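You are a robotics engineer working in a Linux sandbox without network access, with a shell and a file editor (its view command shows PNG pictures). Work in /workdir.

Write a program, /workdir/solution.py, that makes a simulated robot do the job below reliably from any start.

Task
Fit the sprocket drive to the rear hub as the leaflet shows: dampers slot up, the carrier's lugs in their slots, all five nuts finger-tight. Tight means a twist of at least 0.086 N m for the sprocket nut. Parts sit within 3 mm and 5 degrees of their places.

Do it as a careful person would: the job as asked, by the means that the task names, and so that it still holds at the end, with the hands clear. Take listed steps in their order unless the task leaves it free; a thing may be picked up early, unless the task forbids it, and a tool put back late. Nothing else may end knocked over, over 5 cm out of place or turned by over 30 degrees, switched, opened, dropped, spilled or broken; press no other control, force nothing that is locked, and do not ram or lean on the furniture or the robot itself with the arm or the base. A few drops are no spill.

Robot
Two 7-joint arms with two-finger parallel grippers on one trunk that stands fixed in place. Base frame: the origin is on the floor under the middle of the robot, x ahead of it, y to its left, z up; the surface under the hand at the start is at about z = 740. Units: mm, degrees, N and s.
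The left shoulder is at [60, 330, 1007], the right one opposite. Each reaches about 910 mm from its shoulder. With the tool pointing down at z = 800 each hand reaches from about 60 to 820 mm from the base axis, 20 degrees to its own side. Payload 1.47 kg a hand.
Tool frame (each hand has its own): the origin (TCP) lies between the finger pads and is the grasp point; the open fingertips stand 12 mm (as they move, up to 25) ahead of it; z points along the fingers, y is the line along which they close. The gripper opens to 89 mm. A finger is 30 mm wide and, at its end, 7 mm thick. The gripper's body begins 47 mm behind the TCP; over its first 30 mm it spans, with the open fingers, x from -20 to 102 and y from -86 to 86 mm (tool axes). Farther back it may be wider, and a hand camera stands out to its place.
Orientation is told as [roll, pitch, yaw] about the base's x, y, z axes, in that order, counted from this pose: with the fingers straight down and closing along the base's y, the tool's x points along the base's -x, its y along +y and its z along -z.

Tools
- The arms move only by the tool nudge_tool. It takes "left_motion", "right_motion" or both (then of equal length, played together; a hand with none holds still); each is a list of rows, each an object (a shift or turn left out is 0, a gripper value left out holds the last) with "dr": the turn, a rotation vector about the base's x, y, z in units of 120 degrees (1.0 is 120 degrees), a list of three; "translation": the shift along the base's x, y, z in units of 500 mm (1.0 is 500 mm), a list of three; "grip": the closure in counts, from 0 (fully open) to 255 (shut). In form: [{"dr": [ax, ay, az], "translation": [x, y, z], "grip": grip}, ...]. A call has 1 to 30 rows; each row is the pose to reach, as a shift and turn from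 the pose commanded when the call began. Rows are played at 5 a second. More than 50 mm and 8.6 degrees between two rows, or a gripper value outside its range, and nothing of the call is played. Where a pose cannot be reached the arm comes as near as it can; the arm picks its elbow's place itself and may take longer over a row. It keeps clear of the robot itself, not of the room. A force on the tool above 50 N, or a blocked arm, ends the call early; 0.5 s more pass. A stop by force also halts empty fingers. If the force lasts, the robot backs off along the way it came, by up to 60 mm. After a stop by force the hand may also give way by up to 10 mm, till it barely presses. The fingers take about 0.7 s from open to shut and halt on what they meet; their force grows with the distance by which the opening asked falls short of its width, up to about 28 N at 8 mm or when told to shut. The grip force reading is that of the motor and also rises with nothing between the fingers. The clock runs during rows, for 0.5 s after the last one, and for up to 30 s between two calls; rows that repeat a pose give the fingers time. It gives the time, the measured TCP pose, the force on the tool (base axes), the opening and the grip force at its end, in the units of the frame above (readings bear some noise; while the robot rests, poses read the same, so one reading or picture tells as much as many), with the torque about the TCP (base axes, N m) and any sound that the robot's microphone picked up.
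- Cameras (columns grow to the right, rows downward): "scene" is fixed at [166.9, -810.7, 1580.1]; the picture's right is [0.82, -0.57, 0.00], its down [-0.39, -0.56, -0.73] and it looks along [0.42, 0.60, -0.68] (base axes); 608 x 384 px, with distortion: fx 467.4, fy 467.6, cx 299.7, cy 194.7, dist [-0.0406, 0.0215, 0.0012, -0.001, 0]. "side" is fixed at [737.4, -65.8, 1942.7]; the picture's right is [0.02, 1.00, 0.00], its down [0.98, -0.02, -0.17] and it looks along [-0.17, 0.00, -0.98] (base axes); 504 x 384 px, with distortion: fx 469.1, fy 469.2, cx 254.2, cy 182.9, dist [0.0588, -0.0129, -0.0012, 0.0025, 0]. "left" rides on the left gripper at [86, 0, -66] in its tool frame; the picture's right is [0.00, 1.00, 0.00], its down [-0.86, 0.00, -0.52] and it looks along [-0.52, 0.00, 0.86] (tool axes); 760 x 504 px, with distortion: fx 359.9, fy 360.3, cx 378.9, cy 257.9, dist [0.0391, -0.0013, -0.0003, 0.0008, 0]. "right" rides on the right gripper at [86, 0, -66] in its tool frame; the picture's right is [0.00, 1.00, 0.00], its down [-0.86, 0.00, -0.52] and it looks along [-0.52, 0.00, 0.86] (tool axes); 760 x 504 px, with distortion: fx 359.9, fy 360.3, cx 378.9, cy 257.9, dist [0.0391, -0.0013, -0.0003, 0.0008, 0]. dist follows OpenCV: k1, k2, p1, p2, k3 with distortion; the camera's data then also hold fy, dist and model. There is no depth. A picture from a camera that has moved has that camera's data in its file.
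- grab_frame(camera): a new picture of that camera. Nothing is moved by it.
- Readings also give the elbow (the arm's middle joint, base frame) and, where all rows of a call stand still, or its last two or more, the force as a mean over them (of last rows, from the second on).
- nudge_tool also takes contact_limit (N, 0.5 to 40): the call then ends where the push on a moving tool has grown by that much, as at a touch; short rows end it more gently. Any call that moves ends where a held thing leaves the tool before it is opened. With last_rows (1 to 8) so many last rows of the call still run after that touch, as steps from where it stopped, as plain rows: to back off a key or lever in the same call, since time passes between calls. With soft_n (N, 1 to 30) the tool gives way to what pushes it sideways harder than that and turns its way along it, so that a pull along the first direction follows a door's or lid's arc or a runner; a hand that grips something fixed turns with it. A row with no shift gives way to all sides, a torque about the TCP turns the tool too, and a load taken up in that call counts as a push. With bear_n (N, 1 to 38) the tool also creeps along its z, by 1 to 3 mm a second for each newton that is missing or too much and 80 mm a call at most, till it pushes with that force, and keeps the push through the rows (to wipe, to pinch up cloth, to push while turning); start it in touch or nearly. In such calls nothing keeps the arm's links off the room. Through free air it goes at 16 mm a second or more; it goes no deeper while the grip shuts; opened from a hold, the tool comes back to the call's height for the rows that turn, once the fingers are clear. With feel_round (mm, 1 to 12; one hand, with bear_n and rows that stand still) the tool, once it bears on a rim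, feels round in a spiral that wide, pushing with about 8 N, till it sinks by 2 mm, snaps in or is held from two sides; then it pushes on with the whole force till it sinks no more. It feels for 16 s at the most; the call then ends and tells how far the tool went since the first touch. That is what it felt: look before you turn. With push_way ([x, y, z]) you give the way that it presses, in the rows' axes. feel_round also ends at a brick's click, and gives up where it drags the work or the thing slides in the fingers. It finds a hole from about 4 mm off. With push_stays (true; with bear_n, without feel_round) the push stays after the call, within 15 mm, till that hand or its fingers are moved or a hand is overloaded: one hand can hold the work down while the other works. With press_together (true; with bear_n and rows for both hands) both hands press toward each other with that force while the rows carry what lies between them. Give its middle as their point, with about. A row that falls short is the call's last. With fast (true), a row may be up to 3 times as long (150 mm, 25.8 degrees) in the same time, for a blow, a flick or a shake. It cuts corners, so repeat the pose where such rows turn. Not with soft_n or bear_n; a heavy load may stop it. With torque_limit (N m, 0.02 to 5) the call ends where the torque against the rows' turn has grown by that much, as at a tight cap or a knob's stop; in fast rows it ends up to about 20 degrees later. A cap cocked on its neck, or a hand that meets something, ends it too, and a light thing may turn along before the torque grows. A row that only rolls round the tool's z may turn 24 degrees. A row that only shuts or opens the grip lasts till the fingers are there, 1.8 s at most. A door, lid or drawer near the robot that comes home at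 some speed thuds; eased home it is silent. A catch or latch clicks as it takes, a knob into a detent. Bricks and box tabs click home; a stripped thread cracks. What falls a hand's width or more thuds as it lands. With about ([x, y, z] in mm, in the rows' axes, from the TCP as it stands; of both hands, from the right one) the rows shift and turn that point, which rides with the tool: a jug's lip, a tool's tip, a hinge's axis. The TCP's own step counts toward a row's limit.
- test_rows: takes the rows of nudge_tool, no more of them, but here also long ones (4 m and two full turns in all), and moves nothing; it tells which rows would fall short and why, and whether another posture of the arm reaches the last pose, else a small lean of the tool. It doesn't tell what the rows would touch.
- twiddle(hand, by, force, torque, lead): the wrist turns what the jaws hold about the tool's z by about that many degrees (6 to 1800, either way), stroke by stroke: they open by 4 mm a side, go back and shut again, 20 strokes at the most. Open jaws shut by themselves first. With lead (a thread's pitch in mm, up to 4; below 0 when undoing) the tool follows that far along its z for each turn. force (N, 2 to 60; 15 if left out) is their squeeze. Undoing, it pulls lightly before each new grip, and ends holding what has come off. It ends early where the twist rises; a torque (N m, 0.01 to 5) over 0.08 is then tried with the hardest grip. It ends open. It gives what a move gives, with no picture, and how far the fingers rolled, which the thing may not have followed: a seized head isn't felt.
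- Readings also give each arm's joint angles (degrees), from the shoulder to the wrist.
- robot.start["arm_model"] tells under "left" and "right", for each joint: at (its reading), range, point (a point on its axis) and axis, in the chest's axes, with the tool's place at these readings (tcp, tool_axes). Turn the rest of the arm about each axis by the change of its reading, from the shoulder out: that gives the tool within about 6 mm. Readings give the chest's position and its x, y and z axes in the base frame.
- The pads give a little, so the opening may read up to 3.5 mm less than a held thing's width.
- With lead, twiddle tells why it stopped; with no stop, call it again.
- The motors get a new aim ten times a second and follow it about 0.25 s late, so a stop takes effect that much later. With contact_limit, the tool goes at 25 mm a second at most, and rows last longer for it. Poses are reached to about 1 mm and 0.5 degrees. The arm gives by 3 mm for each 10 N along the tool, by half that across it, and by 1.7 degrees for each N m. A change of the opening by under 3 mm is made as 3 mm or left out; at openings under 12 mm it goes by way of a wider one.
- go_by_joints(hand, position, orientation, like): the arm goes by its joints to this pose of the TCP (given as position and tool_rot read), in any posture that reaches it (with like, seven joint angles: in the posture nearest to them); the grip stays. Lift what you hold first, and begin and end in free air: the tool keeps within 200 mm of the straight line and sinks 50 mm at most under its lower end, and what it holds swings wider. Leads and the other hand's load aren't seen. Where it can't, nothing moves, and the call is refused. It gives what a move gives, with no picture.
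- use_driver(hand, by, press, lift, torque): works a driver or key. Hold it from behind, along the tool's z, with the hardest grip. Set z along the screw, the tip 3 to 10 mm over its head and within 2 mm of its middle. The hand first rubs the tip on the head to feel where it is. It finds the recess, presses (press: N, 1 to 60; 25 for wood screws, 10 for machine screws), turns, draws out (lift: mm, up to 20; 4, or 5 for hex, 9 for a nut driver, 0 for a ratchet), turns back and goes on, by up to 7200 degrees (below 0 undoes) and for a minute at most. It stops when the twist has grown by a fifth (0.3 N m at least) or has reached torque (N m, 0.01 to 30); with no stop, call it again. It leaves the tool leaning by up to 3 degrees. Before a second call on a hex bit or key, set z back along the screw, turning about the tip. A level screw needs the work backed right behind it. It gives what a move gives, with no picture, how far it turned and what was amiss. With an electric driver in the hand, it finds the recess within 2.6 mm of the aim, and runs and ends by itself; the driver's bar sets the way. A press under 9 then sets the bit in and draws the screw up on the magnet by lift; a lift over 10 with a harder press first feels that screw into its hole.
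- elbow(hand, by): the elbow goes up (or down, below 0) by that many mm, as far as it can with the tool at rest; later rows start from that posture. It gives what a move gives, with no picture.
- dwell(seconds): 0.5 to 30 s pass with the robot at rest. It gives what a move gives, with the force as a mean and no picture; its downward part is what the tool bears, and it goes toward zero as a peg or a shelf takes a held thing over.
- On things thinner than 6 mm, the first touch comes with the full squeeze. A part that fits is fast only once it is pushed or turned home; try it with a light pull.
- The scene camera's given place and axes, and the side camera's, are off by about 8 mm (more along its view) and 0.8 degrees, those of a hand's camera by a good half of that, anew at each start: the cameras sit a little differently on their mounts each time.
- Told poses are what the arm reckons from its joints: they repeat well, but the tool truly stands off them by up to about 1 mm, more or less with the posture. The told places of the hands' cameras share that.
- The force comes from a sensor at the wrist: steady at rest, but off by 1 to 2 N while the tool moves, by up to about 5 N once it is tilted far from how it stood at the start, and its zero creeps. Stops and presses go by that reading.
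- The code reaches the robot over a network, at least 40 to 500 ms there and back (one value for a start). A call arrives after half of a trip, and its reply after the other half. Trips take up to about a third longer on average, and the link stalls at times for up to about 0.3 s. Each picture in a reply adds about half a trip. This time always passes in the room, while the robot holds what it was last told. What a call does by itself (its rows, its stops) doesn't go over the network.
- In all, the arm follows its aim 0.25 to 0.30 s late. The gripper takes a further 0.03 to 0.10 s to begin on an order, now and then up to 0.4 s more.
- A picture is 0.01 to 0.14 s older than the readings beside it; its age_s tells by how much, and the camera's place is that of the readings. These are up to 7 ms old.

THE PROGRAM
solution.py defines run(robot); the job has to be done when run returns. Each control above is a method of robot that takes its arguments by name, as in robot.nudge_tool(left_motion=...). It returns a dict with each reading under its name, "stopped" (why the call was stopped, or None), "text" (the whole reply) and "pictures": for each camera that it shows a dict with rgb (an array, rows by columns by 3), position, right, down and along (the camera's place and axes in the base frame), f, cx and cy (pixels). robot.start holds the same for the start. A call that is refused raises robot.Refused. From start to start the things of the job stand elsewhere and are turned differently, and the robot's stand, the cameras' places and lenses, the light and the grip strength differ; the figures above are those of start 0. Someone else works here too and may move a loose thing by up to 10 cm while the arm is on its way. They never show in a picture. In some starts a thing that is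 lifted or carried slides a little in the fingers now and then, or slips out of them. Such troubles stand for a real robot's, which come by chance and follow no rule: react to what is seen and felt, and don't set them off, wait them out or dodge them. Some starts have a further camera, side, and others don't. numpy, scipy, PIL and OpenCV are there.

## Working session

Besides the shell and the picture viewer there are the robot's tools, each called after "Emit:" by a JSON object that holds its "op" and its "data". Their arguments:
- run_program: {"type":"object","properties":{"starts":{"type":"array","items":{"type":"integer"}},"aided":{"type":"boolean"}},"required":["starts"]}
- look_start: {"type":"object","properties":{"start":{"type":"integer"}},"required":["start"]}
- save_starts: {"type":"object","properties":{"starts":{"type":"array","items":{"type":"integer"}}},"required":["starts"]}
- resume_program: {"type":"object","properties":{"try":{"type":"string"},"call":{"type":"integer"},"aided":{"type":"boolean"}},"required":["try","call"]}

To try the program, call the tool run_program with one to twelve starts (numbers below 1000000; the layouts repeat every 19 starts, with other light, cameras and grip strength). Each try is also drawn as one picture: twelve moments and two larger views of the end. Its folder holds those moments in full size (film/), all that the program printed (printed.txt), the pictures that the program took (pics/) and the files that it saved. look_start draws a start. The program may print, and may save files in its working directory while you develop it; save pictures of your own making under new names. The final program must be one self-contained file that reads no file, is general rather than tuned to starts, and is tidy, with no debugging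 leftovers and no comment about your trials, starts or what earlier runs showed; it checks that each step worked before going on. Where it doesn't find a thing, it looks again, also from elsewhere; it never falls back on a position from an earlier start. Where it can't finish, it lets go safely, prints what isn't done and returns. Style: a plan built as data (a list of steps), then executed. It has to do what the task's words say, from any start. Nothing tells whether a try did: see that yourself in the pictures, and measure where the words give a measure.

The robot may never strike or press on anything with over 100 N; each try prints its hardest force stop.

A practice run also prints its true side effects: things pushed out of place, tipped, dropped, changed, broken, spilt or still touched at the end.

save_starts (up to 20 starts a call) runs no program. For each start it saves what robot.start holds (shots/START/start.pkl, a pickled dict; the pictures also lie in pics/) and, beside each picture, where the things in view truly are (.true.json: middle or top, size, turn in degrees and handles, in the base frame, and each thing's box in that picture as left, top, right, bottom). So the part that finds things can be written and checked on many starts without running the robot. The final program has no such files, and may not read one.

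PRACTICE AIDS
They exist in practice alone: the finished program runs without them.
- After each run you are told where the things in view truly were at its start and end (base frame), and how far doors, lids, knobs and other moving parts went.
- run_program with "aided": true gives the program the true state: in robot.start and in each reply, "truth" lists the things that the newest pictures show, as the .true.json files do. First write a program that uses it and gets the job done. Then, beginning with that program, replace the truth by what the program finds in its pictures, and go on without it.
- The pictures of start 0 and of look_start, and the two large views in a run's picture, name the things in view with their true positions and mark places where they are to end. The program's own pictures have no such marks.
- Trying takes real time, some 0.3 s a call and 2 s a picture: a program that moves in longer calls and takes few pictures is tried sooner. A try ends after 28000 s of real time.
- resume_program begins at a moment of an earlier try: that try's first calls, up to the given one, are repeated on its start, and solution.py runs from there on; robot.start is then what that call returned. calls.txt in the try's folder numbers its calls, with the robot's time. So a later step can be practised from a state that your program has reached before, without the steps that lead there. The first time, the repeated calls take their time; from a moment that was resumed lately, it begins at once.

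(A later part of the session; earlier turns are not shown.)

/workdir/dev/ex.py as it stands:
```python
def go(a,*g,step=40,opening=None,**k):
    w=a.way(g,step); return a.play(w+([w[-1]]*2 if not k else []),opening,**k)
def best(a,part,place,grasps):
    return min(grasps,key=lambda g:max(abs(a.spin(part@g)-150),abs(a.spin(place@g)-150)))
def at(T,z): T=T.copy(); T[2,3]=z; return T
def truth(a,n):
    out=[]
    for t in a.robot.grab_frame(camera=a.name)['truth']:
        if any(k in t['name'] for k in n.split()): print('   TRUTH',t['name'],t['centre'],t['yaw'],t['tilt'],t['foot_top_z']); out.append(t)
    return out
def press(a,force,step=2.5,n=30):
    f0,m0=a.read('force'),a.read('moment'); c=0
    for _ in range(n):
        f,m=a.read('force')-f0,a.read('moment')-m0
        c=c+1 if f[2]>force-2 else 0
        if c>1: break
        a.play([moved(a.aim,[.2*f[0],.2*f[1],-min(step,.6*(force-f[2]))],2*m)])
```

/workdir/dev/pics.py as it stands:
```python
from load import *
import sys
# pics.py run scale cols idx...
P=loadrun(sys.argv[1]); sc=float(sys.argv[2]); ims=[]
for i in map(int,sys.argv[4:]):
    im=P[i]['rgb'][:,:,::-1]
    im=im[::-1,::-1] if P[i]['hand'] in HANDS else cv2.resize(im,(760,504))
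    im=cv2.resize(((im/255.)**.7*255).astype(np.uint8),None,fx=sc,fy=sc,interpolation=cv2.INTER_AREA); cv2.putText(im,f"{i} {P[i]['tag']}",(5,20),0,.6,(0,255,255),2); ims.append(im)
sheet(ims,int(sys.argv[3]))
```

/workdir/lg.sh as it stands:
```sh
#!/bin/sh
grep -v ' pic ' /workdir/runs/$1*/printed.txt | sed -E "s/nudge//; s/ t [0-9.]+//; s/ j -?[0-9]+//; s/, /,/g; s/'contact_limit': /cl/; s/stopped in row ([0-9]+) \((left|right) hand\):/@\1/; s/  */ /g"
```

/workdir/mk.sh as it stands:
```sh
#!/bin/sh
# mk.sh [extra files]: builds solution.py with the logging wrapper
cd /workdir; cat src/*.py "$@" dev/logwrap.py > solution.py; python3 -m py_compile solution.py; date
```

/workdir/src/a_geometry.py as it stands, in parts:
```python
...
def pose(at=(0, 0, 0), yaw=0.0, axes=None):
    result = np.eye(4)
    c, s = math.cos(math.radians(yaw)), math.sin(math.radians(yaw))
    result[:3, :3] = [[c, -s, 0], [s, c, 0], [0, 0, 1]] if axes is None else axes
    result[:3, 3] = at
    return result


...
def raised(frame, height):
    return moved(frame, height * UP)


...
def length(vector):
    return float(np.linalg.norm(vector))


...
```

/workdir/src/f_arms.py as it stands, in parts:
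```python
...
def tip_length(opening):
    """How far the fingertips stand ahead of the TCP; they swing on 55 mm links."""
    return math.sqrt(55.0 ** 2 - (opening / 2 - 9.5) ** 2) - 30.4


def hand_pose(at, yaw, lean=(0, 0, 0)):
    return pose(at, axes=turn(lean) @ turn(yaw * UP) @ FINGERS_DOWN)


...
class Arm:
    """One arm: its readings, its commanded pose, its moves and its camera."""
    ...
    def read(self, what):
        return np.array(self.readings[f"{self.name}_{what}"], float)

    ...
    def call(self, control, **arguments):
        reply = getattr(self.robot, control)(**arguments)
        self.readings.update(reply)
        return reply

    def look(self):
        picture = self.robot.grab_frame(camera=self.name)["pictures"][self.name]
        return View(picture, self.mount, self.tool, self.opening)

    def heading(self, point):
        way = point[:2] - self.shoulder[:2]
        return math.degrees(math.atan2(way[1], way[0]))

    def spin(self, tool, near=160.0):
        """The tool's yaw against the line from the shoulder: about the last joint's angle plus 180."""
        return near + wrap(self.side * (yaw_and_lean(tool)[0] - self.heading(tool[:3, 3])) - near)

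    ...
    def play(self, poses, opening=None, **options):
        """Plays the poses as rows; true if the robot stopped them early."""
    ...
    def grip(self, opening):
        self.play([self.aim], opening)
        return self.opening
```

View /workdir/v/a.png

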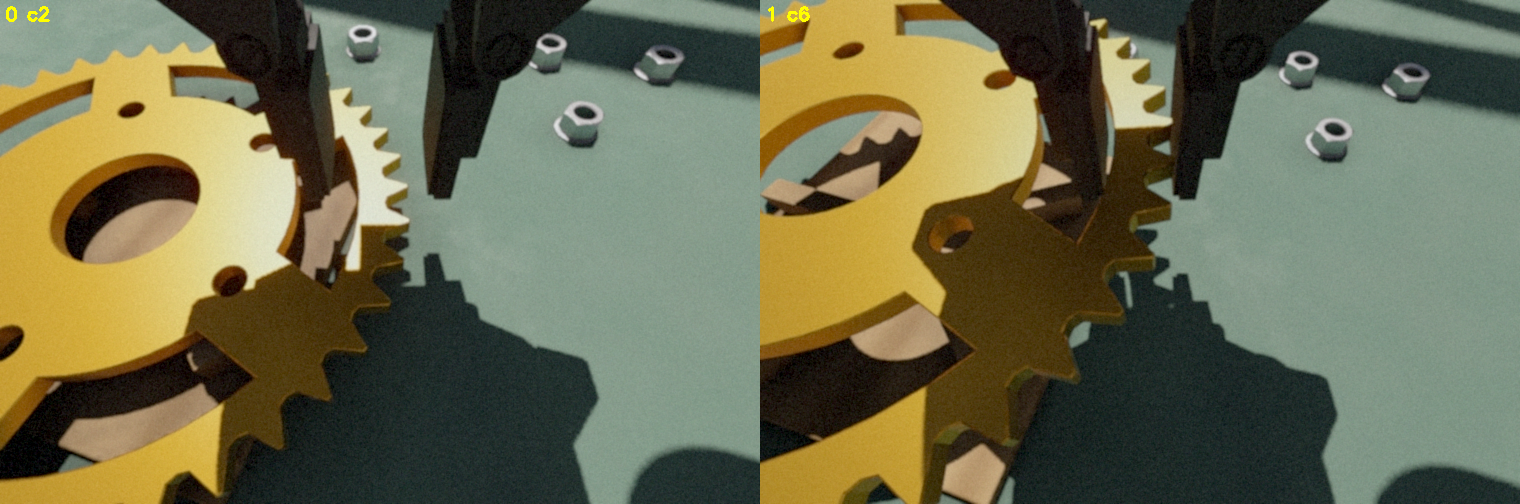

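```bash
cd /workdir
cat > dev/e5.py <<'EOF'
def run(robot):
    R=dict(robot.start); L=Arm(robot,'left',R); A=Arm(robot,'right',R)
    part=pose([488.4,-212.6,758],-85.65)
    for phi,depth in ((18,8),(10,8),(25,8),(0,14),(0,7.5)):
        print('GRIP',phi,depth)
        g=pose(yaw=-72)@hand_pose([93.7,0,3.5],90,[0,-phi,0])@pose([0,0,depth-tip_length(21)])
        G=part@g
        go(A,raised(G@pose([0,0,-25]),20),G@pose([0,0,-25]),opening=29)
        go(A,G,step=5,contact_limit=5); A.look(); A.grip(0); truth(A,'rear')
        go(A,raised(G,12),step=2); truth(A,'rear')
        for s in (10,20,30,45):
            A.play([raised(G,12+s)]*2); t=truth(A,'rear')[0]
            if t['tilt']>6: break
            go(A,raised(G,12),step=5)
        go(A,G,step=3); A.grip(29); go(A,G@pose([0,0,-30]),step=5); t=truth(A,'rear')[0]
        if length(np.array(t['centre'][:2])-part[:2,3])>1: part=pose([*t['centre'][:2],758],t['yaw'])
EOF
./mk.sh dev/ex.py dev/e5.py
```

```text
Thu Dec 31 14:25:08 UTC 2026
```

Emit:
{"op": "resume_program", "data": {"try": "008_start4", "call": 153, "aided": true}}

```text
start 4: the program ran to its end; ended at 355 s after 83 calls; force stops 0; side effects: none; picture: runs/010_start4/film.png
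truly, at the start (base frame, mm): rubber damper middle [330.0, 311.0, 751.0], turned -97.0 degrees; rubber damper middle [602.0, 445.0, 751.0], turned -159.0 degrees; rubber damper middle [319.0, 138.0, 751.0], turned -37.0 degrees; rubber damper middle [418.0, 429.0, 751.0], turned 135.0 degrees; rubber damper middle [405.0, 556.0, 751.0], turned 135.0 degrees; sprocket carrier middle [469.0, 278.0, 760.0], turned 79.0 degrees; rear sprocket middle [488.0, -213.0, 761.0], turned -86.0 degrees; axle collar middle [278.0, 23.0, 748.0], turned -149.0 degrees; sprocket nut middle [464.0, -374.0, 746.0], turned -154.0 degrees; sprocket nut middle [318.0, -153.0, 746.0], turned 7.0 degrees; sprocket nut middle [332.0, -349.0, 746.0], turned 78.0 degrees; sprocket nut middle [297.0, -413.0, 746.0], turned 131.0 degrees; sprocket nut middle [358.0, -404.0, 746.0], turned -90.0 degrees
truly, at the end (base frame, mm): sprocket carrier middle [450.0, 0.0, 860.0], turned 126.0 degrees; rear sprocket middle [486.0, -210.0, 761.0], turned -84.0 degrees; axle collar middle [278.0, 23.0, 748.0], turned -149.0 degrees; sprocket nut middle [464.0, -374.0, 746.0], turned -154.0 degrees; sprocket nut middle [318.0, -153.0, 746.0], turned 7.0 degrees; sprocket nut middle [332.0, -349.0, 746.0], turned 78.0 degrees; sprocket nut middle [297.0, -413.0, 746.0], turned 131.0 degrees; sprocket nut middle [358.0, -404.0, 746.0], turned -90.0 degrees; sprocket rest middle [486.0, -213.0, 749.0], turned -86.0 degrees; leaflet middle [745.0, 14.0, 873.0], turned -88.0 degrees
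```

```bash
cd /workdir; sed -i 's|s/nudge//;|s/nudge//; s/stops so far: [0-9]+, the hardest at [0-9]+ N//;|' lg.sh; ./lg.sh 010
```

```text
GRIP 18 8
 #1 r [413.3,-242.7,800.7] [-18.0,-0.1,-67.3] F [0.1,-0.6,-0.2] M [0.07,0.01,-0.04] o 28.9 0.1 
 #2 r {cl5} [406.0,-246.8,776.8] [-18.1,-0.1,-67.3] F [0.2,-0.2,-0.1] M [0.02,0.02,-0.03] o 28.9 0.0 
 #4 r [406.7,-246.2,777.2] [-18.0,-0.1,-67.4] F [0.2,-0.7,-0.1] M [0.08,-0.14,-0.08] o 22.4 28.1 
 TRUTH rear sprocket [488.0,-213.0,762.0] -86.0 0 [758.0,765.0]
 #6 r [405.7,-246.3,789.6] [-18.0,0.0,-67.3] F [0.5,-0.4,-2.7] M [-0.01,0.1,-0.03] o 22.0 27.8 
 TRUTH rear sprocket [487.0,-213.0,767.0] -86.0 5 [753.0,781.0]
 #8 r [406.2,-246.4,799.6] [-18.0,0.0,-67.2] F [0.5,0.1,-2.8] M [-0.02,0.12,0.02] o 22.0 28.2 
 TRUTH rear sprocket [487.0,-212.0,771.0] -85.0 9 [748.0,795.0]
 #10 r [405.9,-245.9,777.9] [-17.5,0.1,-67.2] F [-0.7,-0.1,-0.2] M [0.12,-0.16,0.04] o 22.4 28.1 
 #11 r [406.0,-245.8,776.9] [-18.0,0.0,-67.2] F [0.2,-0.1,-0.1] M [-0.01,0.03,-0.02] o 29.6 0.0 
 #12 r [414.8,-243.2,806.2] [-18.0,0.0,-67.2] F [0.0,-0.4,-0.1] M [0.05,-0.01,-0.03] o 29.6 0.0 
 TRUTH rear sprocket [487.0,-211.0,761.0] -85.0 0 [758.0,765.0]
GRIP 10 8
 #14 r [406.9,-244.3,802.0] [-9.8,-0.2,-66.7] F [-0.1,-0.3,-0.2] M [0.03,-0.01,-0.01] o 29.6 0.0 
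 #15 r {cl5} [402.4,-246.6,777.9] [-9.8,-0.2,-66.7] F [0.3,-0.4,-0.1] M [0.05,0.03,-0.02] o 29.6 0.0 
 #17 r [402.6,-246.6,778.2] [-9.7,-0.3,-66.8] F [0.7,-1.1,-0.1] M [0.04,-0.08,-0.08] o 22.0 27.7 
 TRUTH rear sprocket [486.0,-211.0,761.0] -84.0 0 [758.0,765.0]
 #19 r [403.2,-246.4,789.3] [-9.8,-0.3,-66.7] F [0.5,-0.2,-2.4] M [-0.02,0.03,-0.03] o 21.7 27.6 
 TRUTH rear sprocket [486.0,-211.0,766.0] -84.0 4 [752.0,780.0]
 #21 r [402.8,-246.6,799.5] [-9.8,-0.3,-66.7] F [0.7,-0.1,-2.0] M [-0.02,0.03,-0.02] o 21.3 27.2 
 TRUTH rear sprocket [485.0,-211.0,770.0] -84.0 9 [745.0,795.0]
 #23 r [402.7,-246.6,778.2] [-9.4,-0.2,-66.6] F [-1.2,-0.2,0.3] M [0.14,-0.15,0.06] o 22.0 27.6 
 #24 r [402.9,-246.6,778.1] [-10.0,0.1,-66.6] F [0.3,-0.5,0.0] M [0.06,0.03,-0.03] o 29.3 0.1 
 #25 r [407.4,-244.4,807.2] [-10.0,0.1,-66.6] F [0.1,-0.2,-0.3] M [0.02,0.02,-0.02] o 29.3 0.1 
 TRUTH rear sprocket [486.0,-211.0,761.0] -84.0 0 [758.0,765.0]
GRIP 25 8
 #27 r [416.2,-240.5,798.7] [-24.8,0.1,-66.6] F [0.3,-0.5,-0.2] M [0.05,0.05,-0.05] o 29.3 0.0 
 #28 r {cl5} [407.2,-244.4,776.8] [-24.8,0.1,-66.7] F [-0.3,0.3,1.9] M [0.02,0.03,-0.04] o 29.3 0.1 
 #30 r [406.3,-245.4,776.5] [-24.8,0.1,-66.6] F [0.2,0.1,0.0] M [-0.1,0.16,-0.02] o 22.0 28.6 
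 TRUTH rear sprocket [485.0,-211.0,762.0] -84.0 0 [758.0,765.0]
 #32 r [406.9,-244.5,788.5] [-25.0,0.1,-66.7] F [0.2,-0.3,-2.6] M [-0.08,0.14,-0.05] o 22.0 27.2 
 TRUTH rear sprocket [486.0,-210.0,766.0] -84.0 5 [752.0,781.0]
 #34 r [407.1,-245.0,798.2] [-25.1,0.1,-66.6] F [0.3,0.0,-3.1] M [-0.04,0.18,0.01] o 22.0 28.1 
 TRUTH rear sprocket [486.0,-211.0,770.0] -84.0 9 [747.0,794.0]
 #36 r [407.1,-244.7,777.2] [-24.3,0.1,-66.7] F [-0.1,-0.3,-1.0] M [0.05,-0.05,-0.06] o 22.0 27.8 
 #37 r [407.3,-244.6,776.7] [-24.8,-0.1,-66.7] F [0.3,-0.6,1.8] M [0.03,0.09,-0.05] o 29.3 0.0 
 #38 r [418.0,-240.0,803.7] [-24.8,0.0,-66.7] F [0.4,-0.2,-0.3] M [0.01,0.06,-0.04] o 29.6 0.1 
 TRUTH rear sprocket [486.0,-210.0,761.0] -84.0 0 [758.0,765.0]
GRIP 0 14
 #40 r [399.8,-248.2,797.1] [0.1,0.0,-66.0] F [0.1,0.1,0.0] M [-0.02,0.01,-0.01] o 29.6 0.1 
 #41 r {cl5} [400.2,-248.1,772.1] [0.1,0.0,-66.0] F [0.1,-0.4,-0.5] M [0.06,0.0,0.01] o 29.6 0.0 
 #43 r [400.1,-248.2,772.0] [0.1,0.0,-66.0] F [0.4,-0.4,0.9] M [-0.1,0.0,-0.05] o 21.3 28.5 
 TRUTH rear sprocket [485.0,-210.0,761.0] -84.0 0 [758.0,765.0]
 #45 r [399.7,-248.2,784.1] [-0.2,-0.1,-66.1] F [0.2,-0.2,-4.5] M [-0.13,0.37,-0.01] o 21.3 28.2 
 TRUTH rear sprocket [485.0,-210.0,770.0] -84.0 2 [761.0,779.0]
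 #47 r [399.7,-248.4,793.6] [0.2,-0.3,-66.0] F [0.3,-0.1,-4.1] M [-0.15,0.4,-0.01] o 21.3 28.3 
 TRUTH rear sprocket [485.0,-211.0,780.0] -84.0 2 [771.0,789.0]
 #49 r [399.9,-248.2,783.8] [0.2,-0.3,-66.1] F [0.4,-0.1,-4.2] M [-0.15,0.41,0.0] o 21.3 27.7 
 #50 r [400.3,-248.5,803.7] [0.2,-0.3,-66.1] F [0.2,0.2,-4.3] M [-0.18,0.37,-0.01] o 21.3 28.4 
 TRUTH rear sprocket [485.0,-211.0,789.0] -84.0 3 [779.0,800.0]
 #52 r [399.5,-248.0,784.0] [0.2,-0.3,-66.0] F [0.1,-0.1,-4.1] M [-0.14,0.35,-0.01] o 21.3 28.1 
 #53 r [399.7,-248.6,814.1] [0.2,-0.3,-66.1] F [0.3,-0.3,-4.2] M [-0.1,0.38,0.0] o 21.7 27.8 
 TRUTH rear sprocket [485.0,-211.0,797.0] -84.0 5 [782.0,812.0]
 #55 r [399.2,-248.3,783.9] [0.2,-0.3,-66.1] F [0.2,-0.1,-4.1] M [-0.14,0.37,0.0] o 21.7 27.5 
 #56 r [399.5,-248.0,829.7] [0.9,-0.2,-66.1] F [0.3,-0.2,-2.2] M [0.02,0.1,-0.01] o 22.0 27.6 
 TRUTH rear sprocket [479.0,-213.0,788.0] -83.0 22 [735.0,840.0]
 #58 r [399.7,-247.9,773.0] [1.0,-0.2,-66.1] F [0.0,-0.6,-0.9] M [0.15,0.02,-0.01] o 21.3 27.4 
 #59 r [399.9,-247.8,771.4] [0.0,-0.3,-65.9] F [0.0,-0.2,0.1] M [0.04,-0.02,0.01] o 29.6 0.1 
 #60 r [400.0,-247.9,802.1] [0.1,-0.3,-65.9] F [0.1,-0.2,0.1] M [0.04,-0.01,0.0] o 29.6 0.1 
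 TRUTH rear sprocket [485.0,-210.0,761.0] -84.0 0 [758.0,765.0]
GRIP 0 7.5
 #62 r [399.8,-248.3,803.6] [0.1,-0.3,-65.9] F [0.7,-0.1,0.1] M [0.02,0.08,0.0] o 29.6 0.0 
 #63 r {cl5} [400.0,-247.8,778.2] [0.0,-0.3,-65.8] F [0.4,-0.1,-0.2] M [0.01,0.03,0.0] o 29.6 0.0 
 #65 r [399.9,-248.4,779.0] [0.0,-0.3,-65.9] F [-0.2,-0.5,-0.1] M [0.08,-0.12,-0.03] o 21.3 27.6 
 TRUTH rear sprocket [485.0,-210.0,762.0] -84.0 0 [758.0,765.0]
 #67 r [399.8,-248.0,790.7] [0.0,-0.1,-65.8] F [0.3,0.1,-4.1] M [-0.13,0.36,0.02] o 21.3 28.0 
 TRUTH rear sprocket [485.0,-210.0,770.0] -84.0 2 [762.0,779.0]
 #69 r [400.3,-248.4,800.6] [0.1,0.0,-65.9] F [0.5,-0.4,-4.4] M [-0.1,0.42,0.0] o 21.3 27.9 
 TRUTH rear sprocket [485.0,-210.0,780.0] -84.0 2 [771.0,789.0]
 #71 r [399.7,-248.0,790.2] [0.1,0.0,-65.9] F [0.2,-0.4,-4.1] M [-0.1,0.37,0.0] o 21.3 28.0 
 #72 r [399.5,-247.8,810.1] [0.1,0.0,-65.8] F [0.3,0.0,-4.4] M [-0.16,0.39,0.01] o 21.7 27.9 
 TRUTH rear sprocket [485.0,-210.0,788.0] -84.0 3 [778.0,799.0]
 #74 r [399.5,-248.1,790.2] [0.1,0.0,-65.8] F [0.4,-0.3,-4.4] M [-0.1,0.4,0.01] o 21.7 28.0 
 #75 r [400.2,-247.7,820.7] [0.1,0.0,-65.8] F [0.4,0.0,-4.1] M [-0.15,0.4,0.0] o 21.7 28.1 
 TRUTH rear sprocket [485.0,-210.0,797.0] -84.0 4 [784.0,810.0]
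 #77 r [399.8,-247.8,790.3] [0.1,0.0,-65.9] F [0.2,-0.1,-3.9] M [-0.14,0.36,0.0] o 21.7 27.8 
 #78 r [400.8,-247.6,836.2] [0.7,0.0,-65.9] F [0.6,0.0,-2.6] M [-0.01,0.14,-0.01] o 22.0 27.6 
 TRUTH rear sprocket [480.0,-212.0,787.0] -83.0 22 [735.0,839.0]
 #80 r [400.7,-247.9,779.7] [0.9,0.0,-65.9] F [0.4,-0.5,-0.9] M [0.19,0.09,-0.01] o 21.3 27.9 
 #81 r [400.9,-247.9,778.6] [0.4,-0.1,-65.9] F [0.5,-0.4,0.0] M [0.06,0.06,0.0] o 28.9 0.2 
 #82 r [400.9,-247.4,808.8] [0.4,-0.1,-65.9] F [0.5,-0.6,0.0] M [0.08,0.06,0.0] o 28.9 0.0 
 TRUTH rear sprocket [486.0,-210.0,761.0] -84.0 0 [758.0,765.0]
real 110
 
```

```bash
cd /workdir
cat > dev/e5.py <<'EOF'
def run(robot):
    R=dict(robot.start); L=Arm(robot,'left',R); A=Arm(robot,'right',R)
    part=pose([488.4,-212.6,758],-85.65-72); seat=pose([450.1,.5,862.5],126.0+72)
    g=hand_pose([41.25,0,-1.5+tip_length(41.5)],90)
    go(A,raised(part@g,100),raised(part@g,25),opening=52); go(A,part@g,step=5,contact_limit=5); A.look(); A.grip(0)
    go(A,raised(part@g,12),step=3); truth(A,'rear')
    for s in (30,45):
        A.play([raised(part@g,12+s)]*2); truth(A,'rear'); go(A,raised(part@g,12),step=5)
    lay=seat@pose([8,0,17.5])
    go(A,at(part@g,950),at(lay@g,950),step=20); truth(A,'rear')
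    go(A,raised(lay@g,-3),step=3,contact_limit=6); truth(A,'rear')
    A.grip(49); go(A,raised(lay@g,40),step=10); truth(A,'rear')
    g=hand_pose([93.7,0,-4+tip_length(21)],90)
    go(A,raised(lay@g,40),raised(lay@g,20),opening=30); A.look(); go(A,lay@g,step=5,contact_limit=5); A.grip(0); truth(A,'rear')
    go(A,raised(seat@g,18.5),step=2); truth(A,'rear')
    for z in range(16,-3,-2): go(A,raised(seat@g,z))
    truth(A,'rear'); A.grip(30); go(A,raised(seat@g,40),step=10); truth(A,'rear carrier')
    A.grip(89)
    for y in (-100,-200): go(A,hand_pose([450,0,970],y)); A.look()
    print('NUT')
    part=pose([318,-153,740],7); place=seat@pose(yaw=36)@pose([55,0,17.2])
    g=min([hand_pose([0,0,2.5+tip_length(17)],60*k) for k in range(6)],key=lambda g:abs(A.spin(part@g)-150))
    go(A,at(part@g,970),raised(part@g,25),opening=32); truth(A,'nut'); go(A,part@g,step=5,contact_limit=5); A.look(); A.grip(0); A.look()
    T=hand_pose((place@g)[:3,3],A.heading(place[:3,3])-150)
    go(A,at(part@g,960),at(T,960),raised(T,6),step=25); truth(A,'nut')
EOF
./mk.sh dev/ex.py dev/e5.py
```

```text
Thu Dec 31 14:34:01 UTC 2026
```

Emit:
{"op": "resume_program", "data": {"try": "008_start4", "call": 153, "aided": true}}

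```text
start 4: the program ran to its end; ended at 329 s after 53 calls; force stops 0; side effects: none; picture: runs/011_start4/film.png
truly, at the start (base frame, mm): rubber damper middle [330.0, 311.0, 751.0], turned -97.0 degrees; rubber damper middle [602.0, 445.0, 751.0], turned -159.0 degrees; rubber damper middle [319.0, 138.0, 751.0], turned -37.0 degrees; rubber damper middle [418.0, 429.0, 751.0], turned 135.0 degrees; rubber damper middle [405.0, 556.0, 751.0], turned 135.0 degrees; sprocket carrier middle [469.0, 278.0, 760.0], turned 79.0 degrees; rear sprocket middle [488.0, -213.0, 761.0], turned -86.0 degrees; axle collar middle [278.0, 23.0, 748.0], turned -149.0 degrees; sprocket nut middle [464.0, -374.0, 746.0], turned -154.0 degrees; sprocket nut middle [318.0, -153.0, 746.0], turned 7.0 degrees; sprocket nut middle [332.0, -349.0, 746.0], turned 78.0 degrees; sprocket nut middle [297.0, -413.0, 746.0], turned 131.0 degrees; sprocket nut middle [358.0, -404.0, 746.0], turned -90.0 degrees
truly, at the end (base frame, mm): sprocket carrier middle [450.0, 0.0, 860.0], turned 126.0 degrees; rear sprocket middle [451.0, 1.0, 867.0], turned -90.0 degrees; axle collar middle [278.0, 23.0, 748.0], turned -149.0 degrees; sprocket nut middle [464.0, -374.0, 746.0], turned -154.0 degrees; sprocket nut middle [318.0, -153.0, 746.0], turned 7.0 degrees; sprocket nut middle [332.0, -349.0, 746.0], turned 78.0 degrees; sprocket nut middle [297.0, -413.0, 746.0], turned 131.0 degrees; sprocket nut middle [358.0, -404.0, 746.0], turned -90.0 degrees; sprocket rest middle [488.0, -213.0, 749.0], turned -85.0 degrees; leaflet middle [745.0, 14.0, 873.0], turned -88.0 degrees
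```

```bash
cd /workdir; ./lg.sh 011; tail -2 runs/011*/calls.txt; cd dev; python3 pics.py 011 .66 3 5 8 9 11 15 17
```

```text
 #1 r [449.6,-228.2,805.1] [0.2,-0.1,-67.4] F [0.1,-0.4,0.0] M [0.05,0.01,-0.01] o 52.1 0.1 
 #2 r {cl5} [449.9,-228.4,779.9] [0.2,-0.1,-67.4] F [0.2,-0.3,0.2] M [0.05,0.02,-0.01] o 52.1 0.1 
 #4 r [449.6,-228.6,780.6] [0.2,-0.1,-67.4] F [-1.6,-0.6,3.1] M [0.31,0.26,0.04] o 37.2 28.2 
 #5 r [449.8,-228.4,792.0] [0.0,-0.1,-67.4] F [0.2,-0.4,-4.1] M [-0.01,0.17,-0.01] o 37.2 27.9 
 TRUTH rear sprocket [487.0,-213.0,773.0] -85.0 0 [769.0,776.0]
 #7 r [449.8,-229.0,821.5] [-0.1,-0.1,-67.4] F [0.3,-0.3,-4.3] M [-0.02,0.19,-0.01] o 37.2 27.9 
 TRUTH rear sprocket [487.0,-214.0,803.0] -85.0 0 [799.0,807.0]
 #9 r [449.7,-228.5,791.9] [-0.1,-0.1,-67.4] F [0.2,-0.1,-4.4] M [-0.06,0.17,0.0] o 37.2 28.1 
 #10 r [449.6,-228.3,837.6] [0.0,-0.1,-67.4] F [0.2,-0.3,-4.0] M [-0.02,0.16,-0.01] o 37.2 27.4 
 TRUTH rear sprocket [486.0,-214.0,818.0] -85.0 0 [814.0,822.0]
 #12 r [449.2,-228.3,792.3] [-0.1,-0.1,-67.4] F [0.0,-0.2,-4.3] M [-0.03,0.14,0.0] o 37.2 27.2 
 #13 r [402.5,-14.9,949.8] [0.2,0.1,-71.6] F [0.0,-0.1,-4.2] M [-0.04,0.15,0.0] o 37.2 27.8 
 TRUTH rear sprocket [441.0,-3.0,931.0] -89.0 0 [927.0,935.0]
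 #15 r {cl6} [403.3,-14.7,901.9] [0.4,0.1,-71.5] F [0.6,0.2,-2.6] M [-0.02,0.09,0.02] o 37.2 28.2 | @18 touch
 TRUTH rear sprocket [441.0,-2.0,883.0] -89.0 0 [879.0,888.0]
 #17 r [403.0,-14.5,902.7] [0.2,-0.1,-72.0] F [0.5,-0.3,1.6] M [0.03,-0.03,-0.01] o 48.8 0.2 
 #18 r [402.8,-14.7,941.8] [-0.3,-0.2,-72.5] F [0.2,-0.3,-0.4] M [0.05,0.02,-0.01] o 48.8 0.0 
 TRUTH rear sprocket [441.0,-2.0,883.0] -89.0 1 [879.0,888.0]
 #20 r [352.9,-30.7,920.5] [-0.3,-0.2,-72.5] F [0.1,-0.3,-0.3] M [0.04,0.02,-0.01] o 30.8 0.2 
 #22 r {cl5} [352.9,-30.6,900.7] [-0.3,-0.3,-72.5] F [0.1,-0.3,-0.1] M [0.04,0.0,-0.01] o 30.8 0.0 
 #23 r [352.8,-30.6,900.7] [-0.4,-0.3,-72.5] F [-0.4,-0.5,0.3] M [0.09,0.13,0.04] o 21.3 28.1 
 TRUTH rear sprocket [442.0,-2.0,883.0] -90.0 1 [879.0,888.0]
 #25 r [360.6,-28.3,901.3] [-0.6,-0.1,-72.6] F [2.1,0.8,-0.2] M [0.06,0.2,-0.05] o 21.3 27.9 
 TRUTH rear sprocket [449.0,0.0,882.0] -90.0 1 [878.0,887.0]
 #27 r [360.6,-28.4,899.3] [-1.0,-0.2,-72.5] F [1.9,0.5,0.0] M [-0.11,0.42,0.0] o 21.3 27.7 
 #28 r [360.3,-28.3,897.5] [-0.9,-0.2,-72.5] F [1.5,0.5,-0.1] M [-0.08,0.35,0.0] o 21.3 27.6 
 #29 r [360.5,-28.4,894.6] [-0.9,-0.3,-72.5] F [1.9,0.4,-0.2] M [-0.05,0.37,0.0] o 21.3 27.8 
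 #30 r [360.2,-28.6,893.8] [-0.8,-0.3,-72.5] F [1.4,0.2,0.0] M [-0.06,0.31,0.0] o 21.3 27.7 
 #31 r [360.5,-28.2,891.5] [-0.3,-0.2,-72.4] F [0.8,0.3,-0.2] M [0.01,0.02,0.02] o 21.3 28.2 
 #32 r [360.5,-28.3,889.5] [-0.2,-0.3,-72.5] F [-0.1,-0.4,0.0] M [0.08,-0.05,0.01] o 21.3 28.6 
 #33 r [360.3,-28.5,887.4] [-0.1,-0.3,-72.5] F [-0.3,-0.1,-0.1] M [0.03,-0.13,0.02] o 21.3 27.9 
 #34 r [360.4,-28.4,885.9] [-0.1,-0.3,-72.5] F [-0.2,-0.5,-0.1] M [0.08,-0.13,-0.03] o 21.3 27.7 
 #35 r [360.5,-28.2,884.8] [-0.2,-0.3,-72.5] F [0.1,-0.5,1.9] M [0.08,-0.02,-0.06] o 21.3 28.2 
 #36 r [360.6,-28.1,884.8] [-0.3,-0.2,-72.5] F [-1.6,-1.8,6.1] M [0.06,-0.12,-0.03] o 21.3 27.8 
 TRUTH rear sprocket [450.0,0.0,867.0] -90.0 0 [863.0,870.0]
 #38 r [360.3,-28.4,884.6] [-0.3,-0.3,-72.5] F [-0.1,-0.4,-0.3] M [0.02,0.08,0.0] o 30.8 0.1 
 #39 r [361.1,-28.9,920.5] [0.1,-0.1,-72.0] F [0.5,-0.1,-0.3] M [0.01,0.06,-0.01] o 30.8 0.1 
 TRUTH sprocket carrier [450.0,0.0,860.0] 126.0 0 [839.0,880.0]
 TRUTH rear sprocket [450.0,0.0,867.0] -90.0 0 [863.0,870.0]
 #41 r [361.1,-28.9,920.4] [0.1,-0.1,-72.0] F [0.5,-0.1,-0.4] M [0.02,0.06,-0.01] o 88.7 0.1 
 #42 r [449.6,0.7,969.9] [-0.2,0.1,-99.9] F [0.3,-0.2,0.0] M [0.04,0.03,-0.01] o 88.7 0.1 
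 #44 r [449.7,0.3,969.5] [-0.2,0.0,160.3] F [0.2,-0.2,-0.2] M [0.04,0.02,0.0] o 88.7 0.1 
NUT
 #46 r [318.3,-152.2,791.8] [-0.1,0.5,-112.9] F [-0.5,-1.5,1.4] M [0.25,-0.11,0.0] o 32.5 0.1 
 TRUTH sprocket nut [464.0,-374.0,746.0] -154.0 0 [740.0,751.0]
 TRUTH sprocket nut [318.0,-153.0,746.0] 7.0 0 [740.0,751.0]
 TRUTH sprocket nut [332.0,-349.0,746.0] 78.0 0 [740.0,751.0]
 TRUTH sprocket nut [297.0,-413.0,746.0] 131.0 0 [740.0,751.0]
 TRUTH sprocket nut [358.0,-404.0,746.0] -90.0 0 [740.0,751.0]
 #48 r {cl5} [318.9,-151.4,791.0] [0.0,1.2,-112.8] F [-0.9,-1.1,1.8] M [0.27,-0.15,0.04] o 32.5 0.1 | @3 touch
 #50 r [318.2,-152.3,791.2] [0.1,0.5,-112.8] F [-0.8,-2.0,0.7] M [0.23,-0.09,0.03] o 0.0 21.2 
 #52 r [417.6,-44.8,912.2] [0.0,-1.0,-111.5] F [0.1,-0.1,-0.1] M [0.02,0.01,0.0] o 0.0 21.1 
 TRUTH sprocket nut [464.0,-374.0,746.0] -154.0 0 [740.0,751.0]
 TRUTH sprocket nut [318.0,-153.0,746.0] 7.0 0 [740.0,751.0]
 TRUTH sprocket nut [332.0,-349.0,746.0] 78.0 0 [740.0,751.0]
 TRUTH sprocket nut [297.0,-413.0,746.0] 131.0 0 [740.0,751.0]
 TRUTH sprocket nut [358.0,-404.0,746.0] -90.0 0 [740.0,751.0]
real 113
 
205 329.1 s nudge_tool
206 329.3 s grab_frame
```

View /workdir/v/a.png

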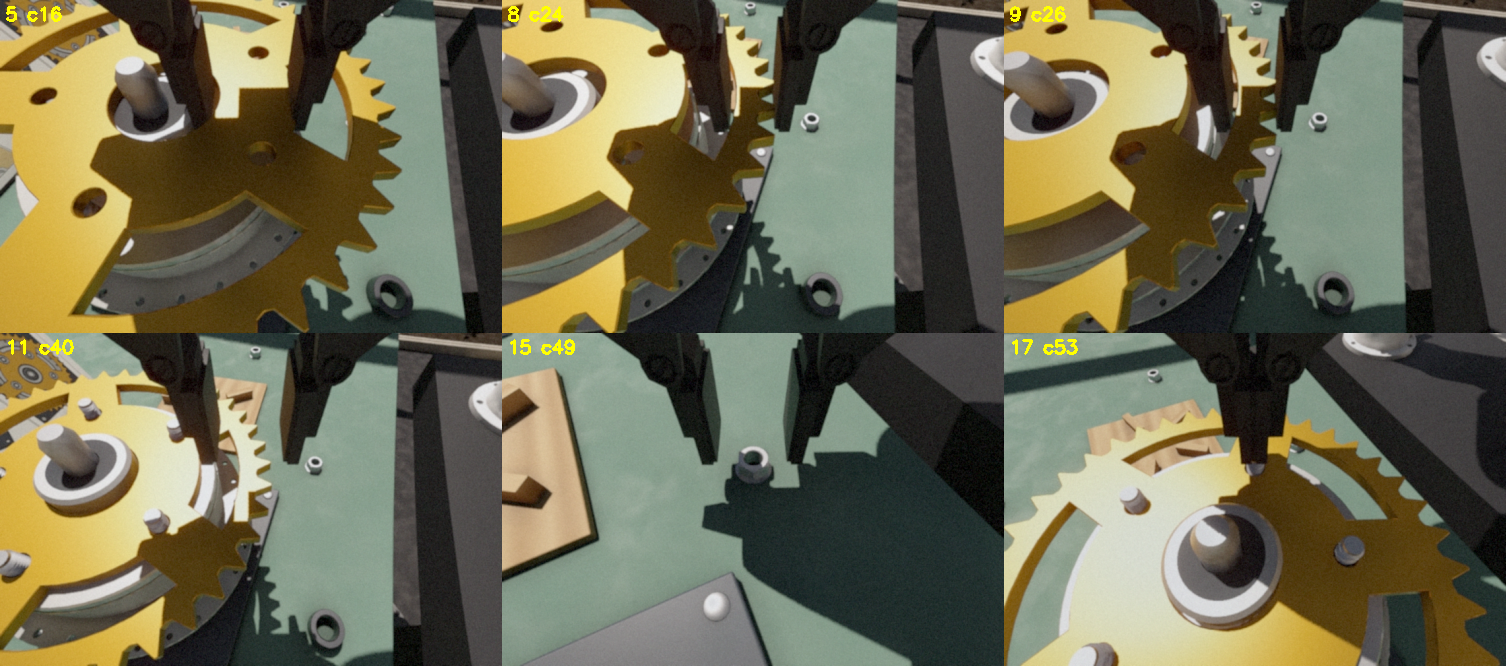

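```bash
cd /workdir
cat > dev/e6.py <<'EOF'
def run(robot):
    R=dict(robot.start); L=Arm(robot,'left',R); A=Arm(robot,'right',R)
    C=pose([450.1,.5,879.7],126.0)
    for k,(x,y,yaw) in enumerate([(332,-349,78),(464,-374,-154)]):
        print('NUT')
        part=pose([x,y+.4,740],yaw); place=C@pose(yaw=36+72*(k+1))@pose([55,0,0])
        g=min([hand_pose([0,0,2.5+tip_length(17)],60*k) for k in range(6)],key=lambda g:abs(A.spin(part@g)-150))
        go(A,at(A.aim,970),at(part@g,970),raised(part@g,25),opening=32); go(A,part@g,step=5,contact_limit=5); A.look(); A.grip(0)
        T=hand_pose((place@g)[:3,3],A.heading(place[:3,3])-150)
        go(A,at(part@g,960),at(T,960),raised(T,6),step=25); A.aim=A.tool; go(A,raised(T,4)); A.look()
        if k==0:
            for z in range(2,-8,-1):
                go(A,raised(T,z))
                if A.read('force')[2]>4: break
        else:
            go(A,raised(T,-8),step=2,contact_limit=4)
        truth(A,'nut')
        for _ in range(3):
            r=A.call('twiddle',hand='right',by=360 if k==0 and _==0 else 1800,lead=1.25,torque=.15); print(r['text'][-600:] if _==0 else '',[k for k in r if not k.startswith(('left','right'))]); A.aim=A.tool
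            truth(A,'nut')
        go(A,raised(A.aim,40),step=10); A.look()
EOF
./mk.sh dev/ex.py dev/e6.py
```

```text
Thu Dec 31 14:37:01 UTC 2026
```

Emit:
{"op": "resume_program", "data": {"try": "011_start4", "call": 197, "aided": true}}

```text
start 4: the program ran to its end; ended at 655 s after 38 calls; force stops 0; side effects: none; picture: runs/012_start4/film.png
truly, at the start (base frame, mm): rubber damper middle [330.0, 311.0, 751.0], turned -97.0 degrees; rubber damper middle [602.0, 445.0, 751.0], turned -159.0 degrees; rubber damper middle [319.0, 138.0, 751.0], turned -37.0 degrees; rubber damper middle [418.0, 429.0, 751.0], turned 135.0 degrees; rubber damper middle [405.0, 556.0, 751.0], turned 135.0 degrees; sprocket carrier middle [469.0, 278.0, 760.0], turned 79.0 degrees; rear sprocket middle [488.0, -213.0, 761.0], turned -86.0 degrees; axle collar middle [278.0, 23.0, 748.0], turned -149.0 degrees; sprocket nut middle [464.0, -374.0, 746.0], turned -154.0 degrees; sprocket nut middle [318.0, -153.0, 746.0], turned 7.0 degrees; sprocket nut middle [332.0, -349.0, 746.0], turned 78.0 degrees; sprocket nut middle [297.0, -413.0, 746.0], turned 131.0 degrees; sprocket nut middle [358.0, -404.0, 746.0], turned -90.0 degrees
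truly, at the end (base frame, mm): sprocket carrier middle [450.0, 0.0, 860.0], turned 126.0 degrees; rear sprocket middle [450.0, 0.0, 866.0], turned -90.0 degrees; axle collar middle [278.0, 23.0, 748.0], turned -149.0 degrees; sprocket nut middle [482.0, -45.0, 875.0], turned -130.0 degrees; sprocket nut middle [318.0, -153.0, 746.0], turned 7.0 degrees; sprocket nut middle [418.0, -45.0, 875.0], turned 118.0 degrees; sprocket nut middle [297.0, -413.0, 746.0], turned 131.0 degrees; sprocket nut middle [358.0, -404.0, 746.0], turned -90.0 degrees; sprocket rest middle [488.0, -213.0, 749.0], turned -85.0 degrees; leaflet middle [745.0, 14.0, 873.0], turned -88.0 degrees
```

```bash
cd /workdir; ./lg.sh 012 | grep -v '\[740.0,751.0\]'; tail -2 runs/012*/calls.txt; cd dev; python3 pics.py 012 .66 3 0 1 2 3 5 6
```

```text
NUT
 #1 r [332.1,-348.6,792.8] [0.1,0.0,-162.1] F [0.2,-0.1,-0.2] M [0.02,0.02,0.0] o 32.9 0.1 
 #2 r {cl5} [332.1,-348.4,767.1] [0.1,0.0,-162.2] F [0.4,-0.2,-0.2] M [0.03,0.05,0.0] o 32.9 0.1 
 #4 r [332.2,-348.4,767.4] [0.1,0.1,-162.2] F [0.4,-0.2,0.1] M [0.03,0.06,0.01] o 19.6 28.2 
 #5 r [417.6,-43.8,913.4] [0.3,-0.1,-111.4] F [0.5,-0.4,-0.3] M [0.06,0.06,0.0] o 19.6 28.2 
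 #6 r [417.6,-44.0,910.4] [-0.2,0.2,-111.4] F [0.5,0.0,-0.1] M [0.01,0.06,0.0] o 19.6 27.9 
 #8 r [417.8,-44.1,908.3] [-0.2,0.2,-111.4] F [0.4,-0.2,-0.1] M [0.03,0.05,0.01] o 19.6 28.1 
 #9 r [417.9,-43.8,907.4] [-0.2,0.2,-111.4] F [0.3,-0.3,-0.1] M [0.05,0.04,0.0] o 19.6 27.7 
 #10 r [417.8,-44.0,906.5] [-0.2,0.1,-111.4] F [0.3,-0.5,-0.6] M [0.04,0.04,0.0] o 19.6 27.2 
 #11 r [417.8,-44.0,906.4] [-0.2,0.1,-111.4] F [-0.2,-0.9,2.5] M [0.03,0.05,0.0] o 19.6 28.0 
 #12 r [417.8,-44.0,906.4] [-0.2,0.2,-111.4] F [-0.9,-1.5,4.3] M [0.01,0.08,0.0] o 19.6 28.1 
 TRUTH sprocket nut [418.0,-45.0,884.0] 126.0 0 [879.0,890.0]
 #14 r twidd {'by': 360,'lead': 1.25,'torque': 0.15} [417.6,-44.2,905.5] [-0.3,0.1,68.6] F [0.6,-0.3,0.0] M [0.05,0.07,0.0] o 29.6 0.0 | fingers rolled: 360.0 | strokes: 3
force: 0.0
left_joint angles: [38.9,-54.1,-45.1,129.2,-35.1,94.4,-54.5]
left_elbow: [-84.9,493.9,1209.0]
right_position: [417.6,-44.2,905.5]
right_tool_rot: [-0.3,0.1,68.6]
right_force: [0.6,-0.3,0.0]
right_mean force: [0.57,-0.26,-0.43]
right_moment: [0.05,0.07,0.0]
right_opening: 29.6
right_finger_force: 0.0
right_joint angles: [45.3,1.9,-6.6,125.4,-0.1,52.7,150.1]
right_elbow: [108.0,-290.0,1297.9]
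chest position: [0.1,-0.1,1006.9]
chest axes: [[1.0,0.0,0.0],[0.0,1.0,0.0],[0.0,0.0,1.0]]

fingers rolled: 360.0
strokes: 3 ['stopped','text','time','chest position','chest axes','stops so far','fingers rolled','strokes','truth','pictures']
 TRUTH sprocket nut [418.0,-45.0,883.0] 126.0 0 [877.0,888.0]
 #16 r twidd {'by': 1800,'lead': 1.25,'torque': 0.15} [417.3,-44.1,900.6] [0.3,0.4,68.4] F [0.3,-0.3,-0.3] M [0.06,0.02,0.01] o 29.6 0.0 | fingers rolled: 1080.0 | strokes: 7
 ['stopped','text','time','chest position','chest axes','stops so far','fingers rolled','strokes','truth','pictures']
 TRUTH sprocket nut [417.0,-45.0,878.0] 125.0 0 [873.0,884.0]
 #18 r twidd {'by': 1800,'lead': 1.25,'torque': 0.15} [416.8,-44.3,897.9] [0.0,-1.1,-150.7] F [0.7,0.0,-0.1] M [0.01,0.08,0.0] o 30.4 0.0 | fingers rolled: 722.0 | strokes: 7 | stopped: the twist at the wrist rose to the torque asked for
 ['stopped','text','time','chest position','chest axes','stops so far','fingers rolled','strokes','truth','pictures']
 TRUTH sprocket nut [418.0,-45.0,875.0] 118.0 0 [870.0,881.0]
 #20 r [416.7,-43.9,937.8] [0.0,-1.1,-150.7] F [0.5,-0.4,-0.2] M [0.06,0.05,0.0] o 30.4 0.0 
NUT
 #22 r [463.5,-374.0,791.9] [0.1,-0.2,-154.2] F [0.6,-0.5,-0.1] M [0.09,0.07,0.0] o 33.2 0.0 
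 #23 r {cl5} [464.3,-373.6,766.8] [0.1,-0.2,-154.2] F [0.6,-0.2,-0.1] M [0.03,0.07,0.01] o 33.2 0.0 
 #25 r [464.3,-373.7,767.1] [0.1,-0.2,-154.2] F [0.5,0.0,0.1] M [0.03,0.05,0.0] o 19.6 27.5 
 #26 r [481.8,-44.0,912.4] [0.0,0.0,-116.2] F [0.2,0.0,-0.3] M [0.0,0.01,0.0] o 19.6 27.5 
 #27 r [483.2,-44.1,911.1] [0.0,0.0,-115.7] F [0.1,-0.5,-0.2] M [0.07,0.0,0.01] o 19.6 27.8 
 #29 r {cl4} [483.4,-43.7,906.1] [0.0,0.0,-115.7] F [0.4,-0.2,-0.9] M [0.04,0.06,0.01] o 19.6 27.4 | @5 touch
 TRUTH sprocket nut [483.0,-45.0,884.0] -123.0 0 [879.0,890.0]
 TRUTH sprocket nut [418.0,-45.0,875.0] 118.0 0 [870.0,881.0]
 #31 r twidd {'by': 1800,'lead': 1.25,'torque': 0.15} [482.7,-44.8,901.2] [0.5,0.2,54.1] F [0.4,-0.2,-0.2] M [0.03,0.03,0.01] o 29.6 0.0 | fingers rolled: 1090.0 | strokes: 7
orce: 0.1
left_joint angles: [38.8,-54.1,-45.1,129.2,-35.1,94.3,-54.6]
left_elbow: [-84.9,493.9,1209.0]
right_position: [482.7,-44.8,901.2]
right_tool_rot: [0.5,0.2,54.1]
right_force: [0.4,-0.2,-0.2]
right_mean force: [0.31,-0.15,-0.19]
right_moment: [0.03,0.03,0.01]
right_opening: 29.6
right_finger_force: 0.0
right_joint angles: [33.3,11.7,0.6,113.6,0.4,55.0,159.5]
right_elbow: [152.9,-268.9,1282.9]
chest position: [0.1,-0.1,1006.9]
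chest axes: [[1.0,0.0,0.0],[0.0,1.0,0.0],[0.0,0.0,1.0]]

fingers rolled: 1090.0
strokes: 7 ['stopped','text','time','chest position','chest axes','stops so far','fingers rolled','strokes','truth','pictures']
 TRUTH sprocket nut [483.0,-45.0,880.0] -133.0 0 [874.0,885.0]
 TRUTH sprocket nut [418.0,-45.0,875.0] 118.0 0 [870.0,881.0]
 #33 r twidd {'by': 1800,'lead': 1.25,'torque': 0.15} [483.1,-45.8,897.2] [0.4,-1.1,118.2] F [0.4,-0.3,-0.2] M [0.05,0.04,0.0] o 29.3 0.0 | fingers rolled: 1028.0 | strokes: 8 | stopped: the twist at the wrist rose to the torque asked for
 ['stopped','text','time','chest position','chest axes','stops so far','fingers rolled','strokes','truth','pictures']
 TRUTH sprocket nut [482.0,-45.0,875.0] -130.0 0 [870.0,881.0]
 TRUTH sprocket nut [418.0,-45.0,875.0] 118.0 0 [870.0,881.0]
 #35 r twidd {'by': 1800,'lead': 1.25,'torque': 0.15} [483.1,-46.1,897.1] [0.3,-1.1,117.6] F [0.4,-0.5,-0.1] M [0.06,0.05,0.01] o 29.3 0.0 | fingers rolled: 1.0 | strokes: 2 | stopped: the twist at the wrist rose to the torque asked for
 ['stopped','text','time','chest position','chest axes','stops so far','fingers rolled','strokes','truth','pictures']
 TRUTH sprocket nut [482.0,-45.0,875.0] -130.0 0 [870.0,881.0]
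 TRUTH sprocket nut [418.0,-45.0,875.0] 118.0 0 [870.0,881.0]
 #37 r [483.3,-46.2,937.4] [0.3,-1.1,117.6] F [0.6,-0.5,-0.3] M [0.07,0.08,0.0] o 29.6 0.0 
real 567
 
234 654.4 s nudge_tool
235 654.5 s grab_frame
```

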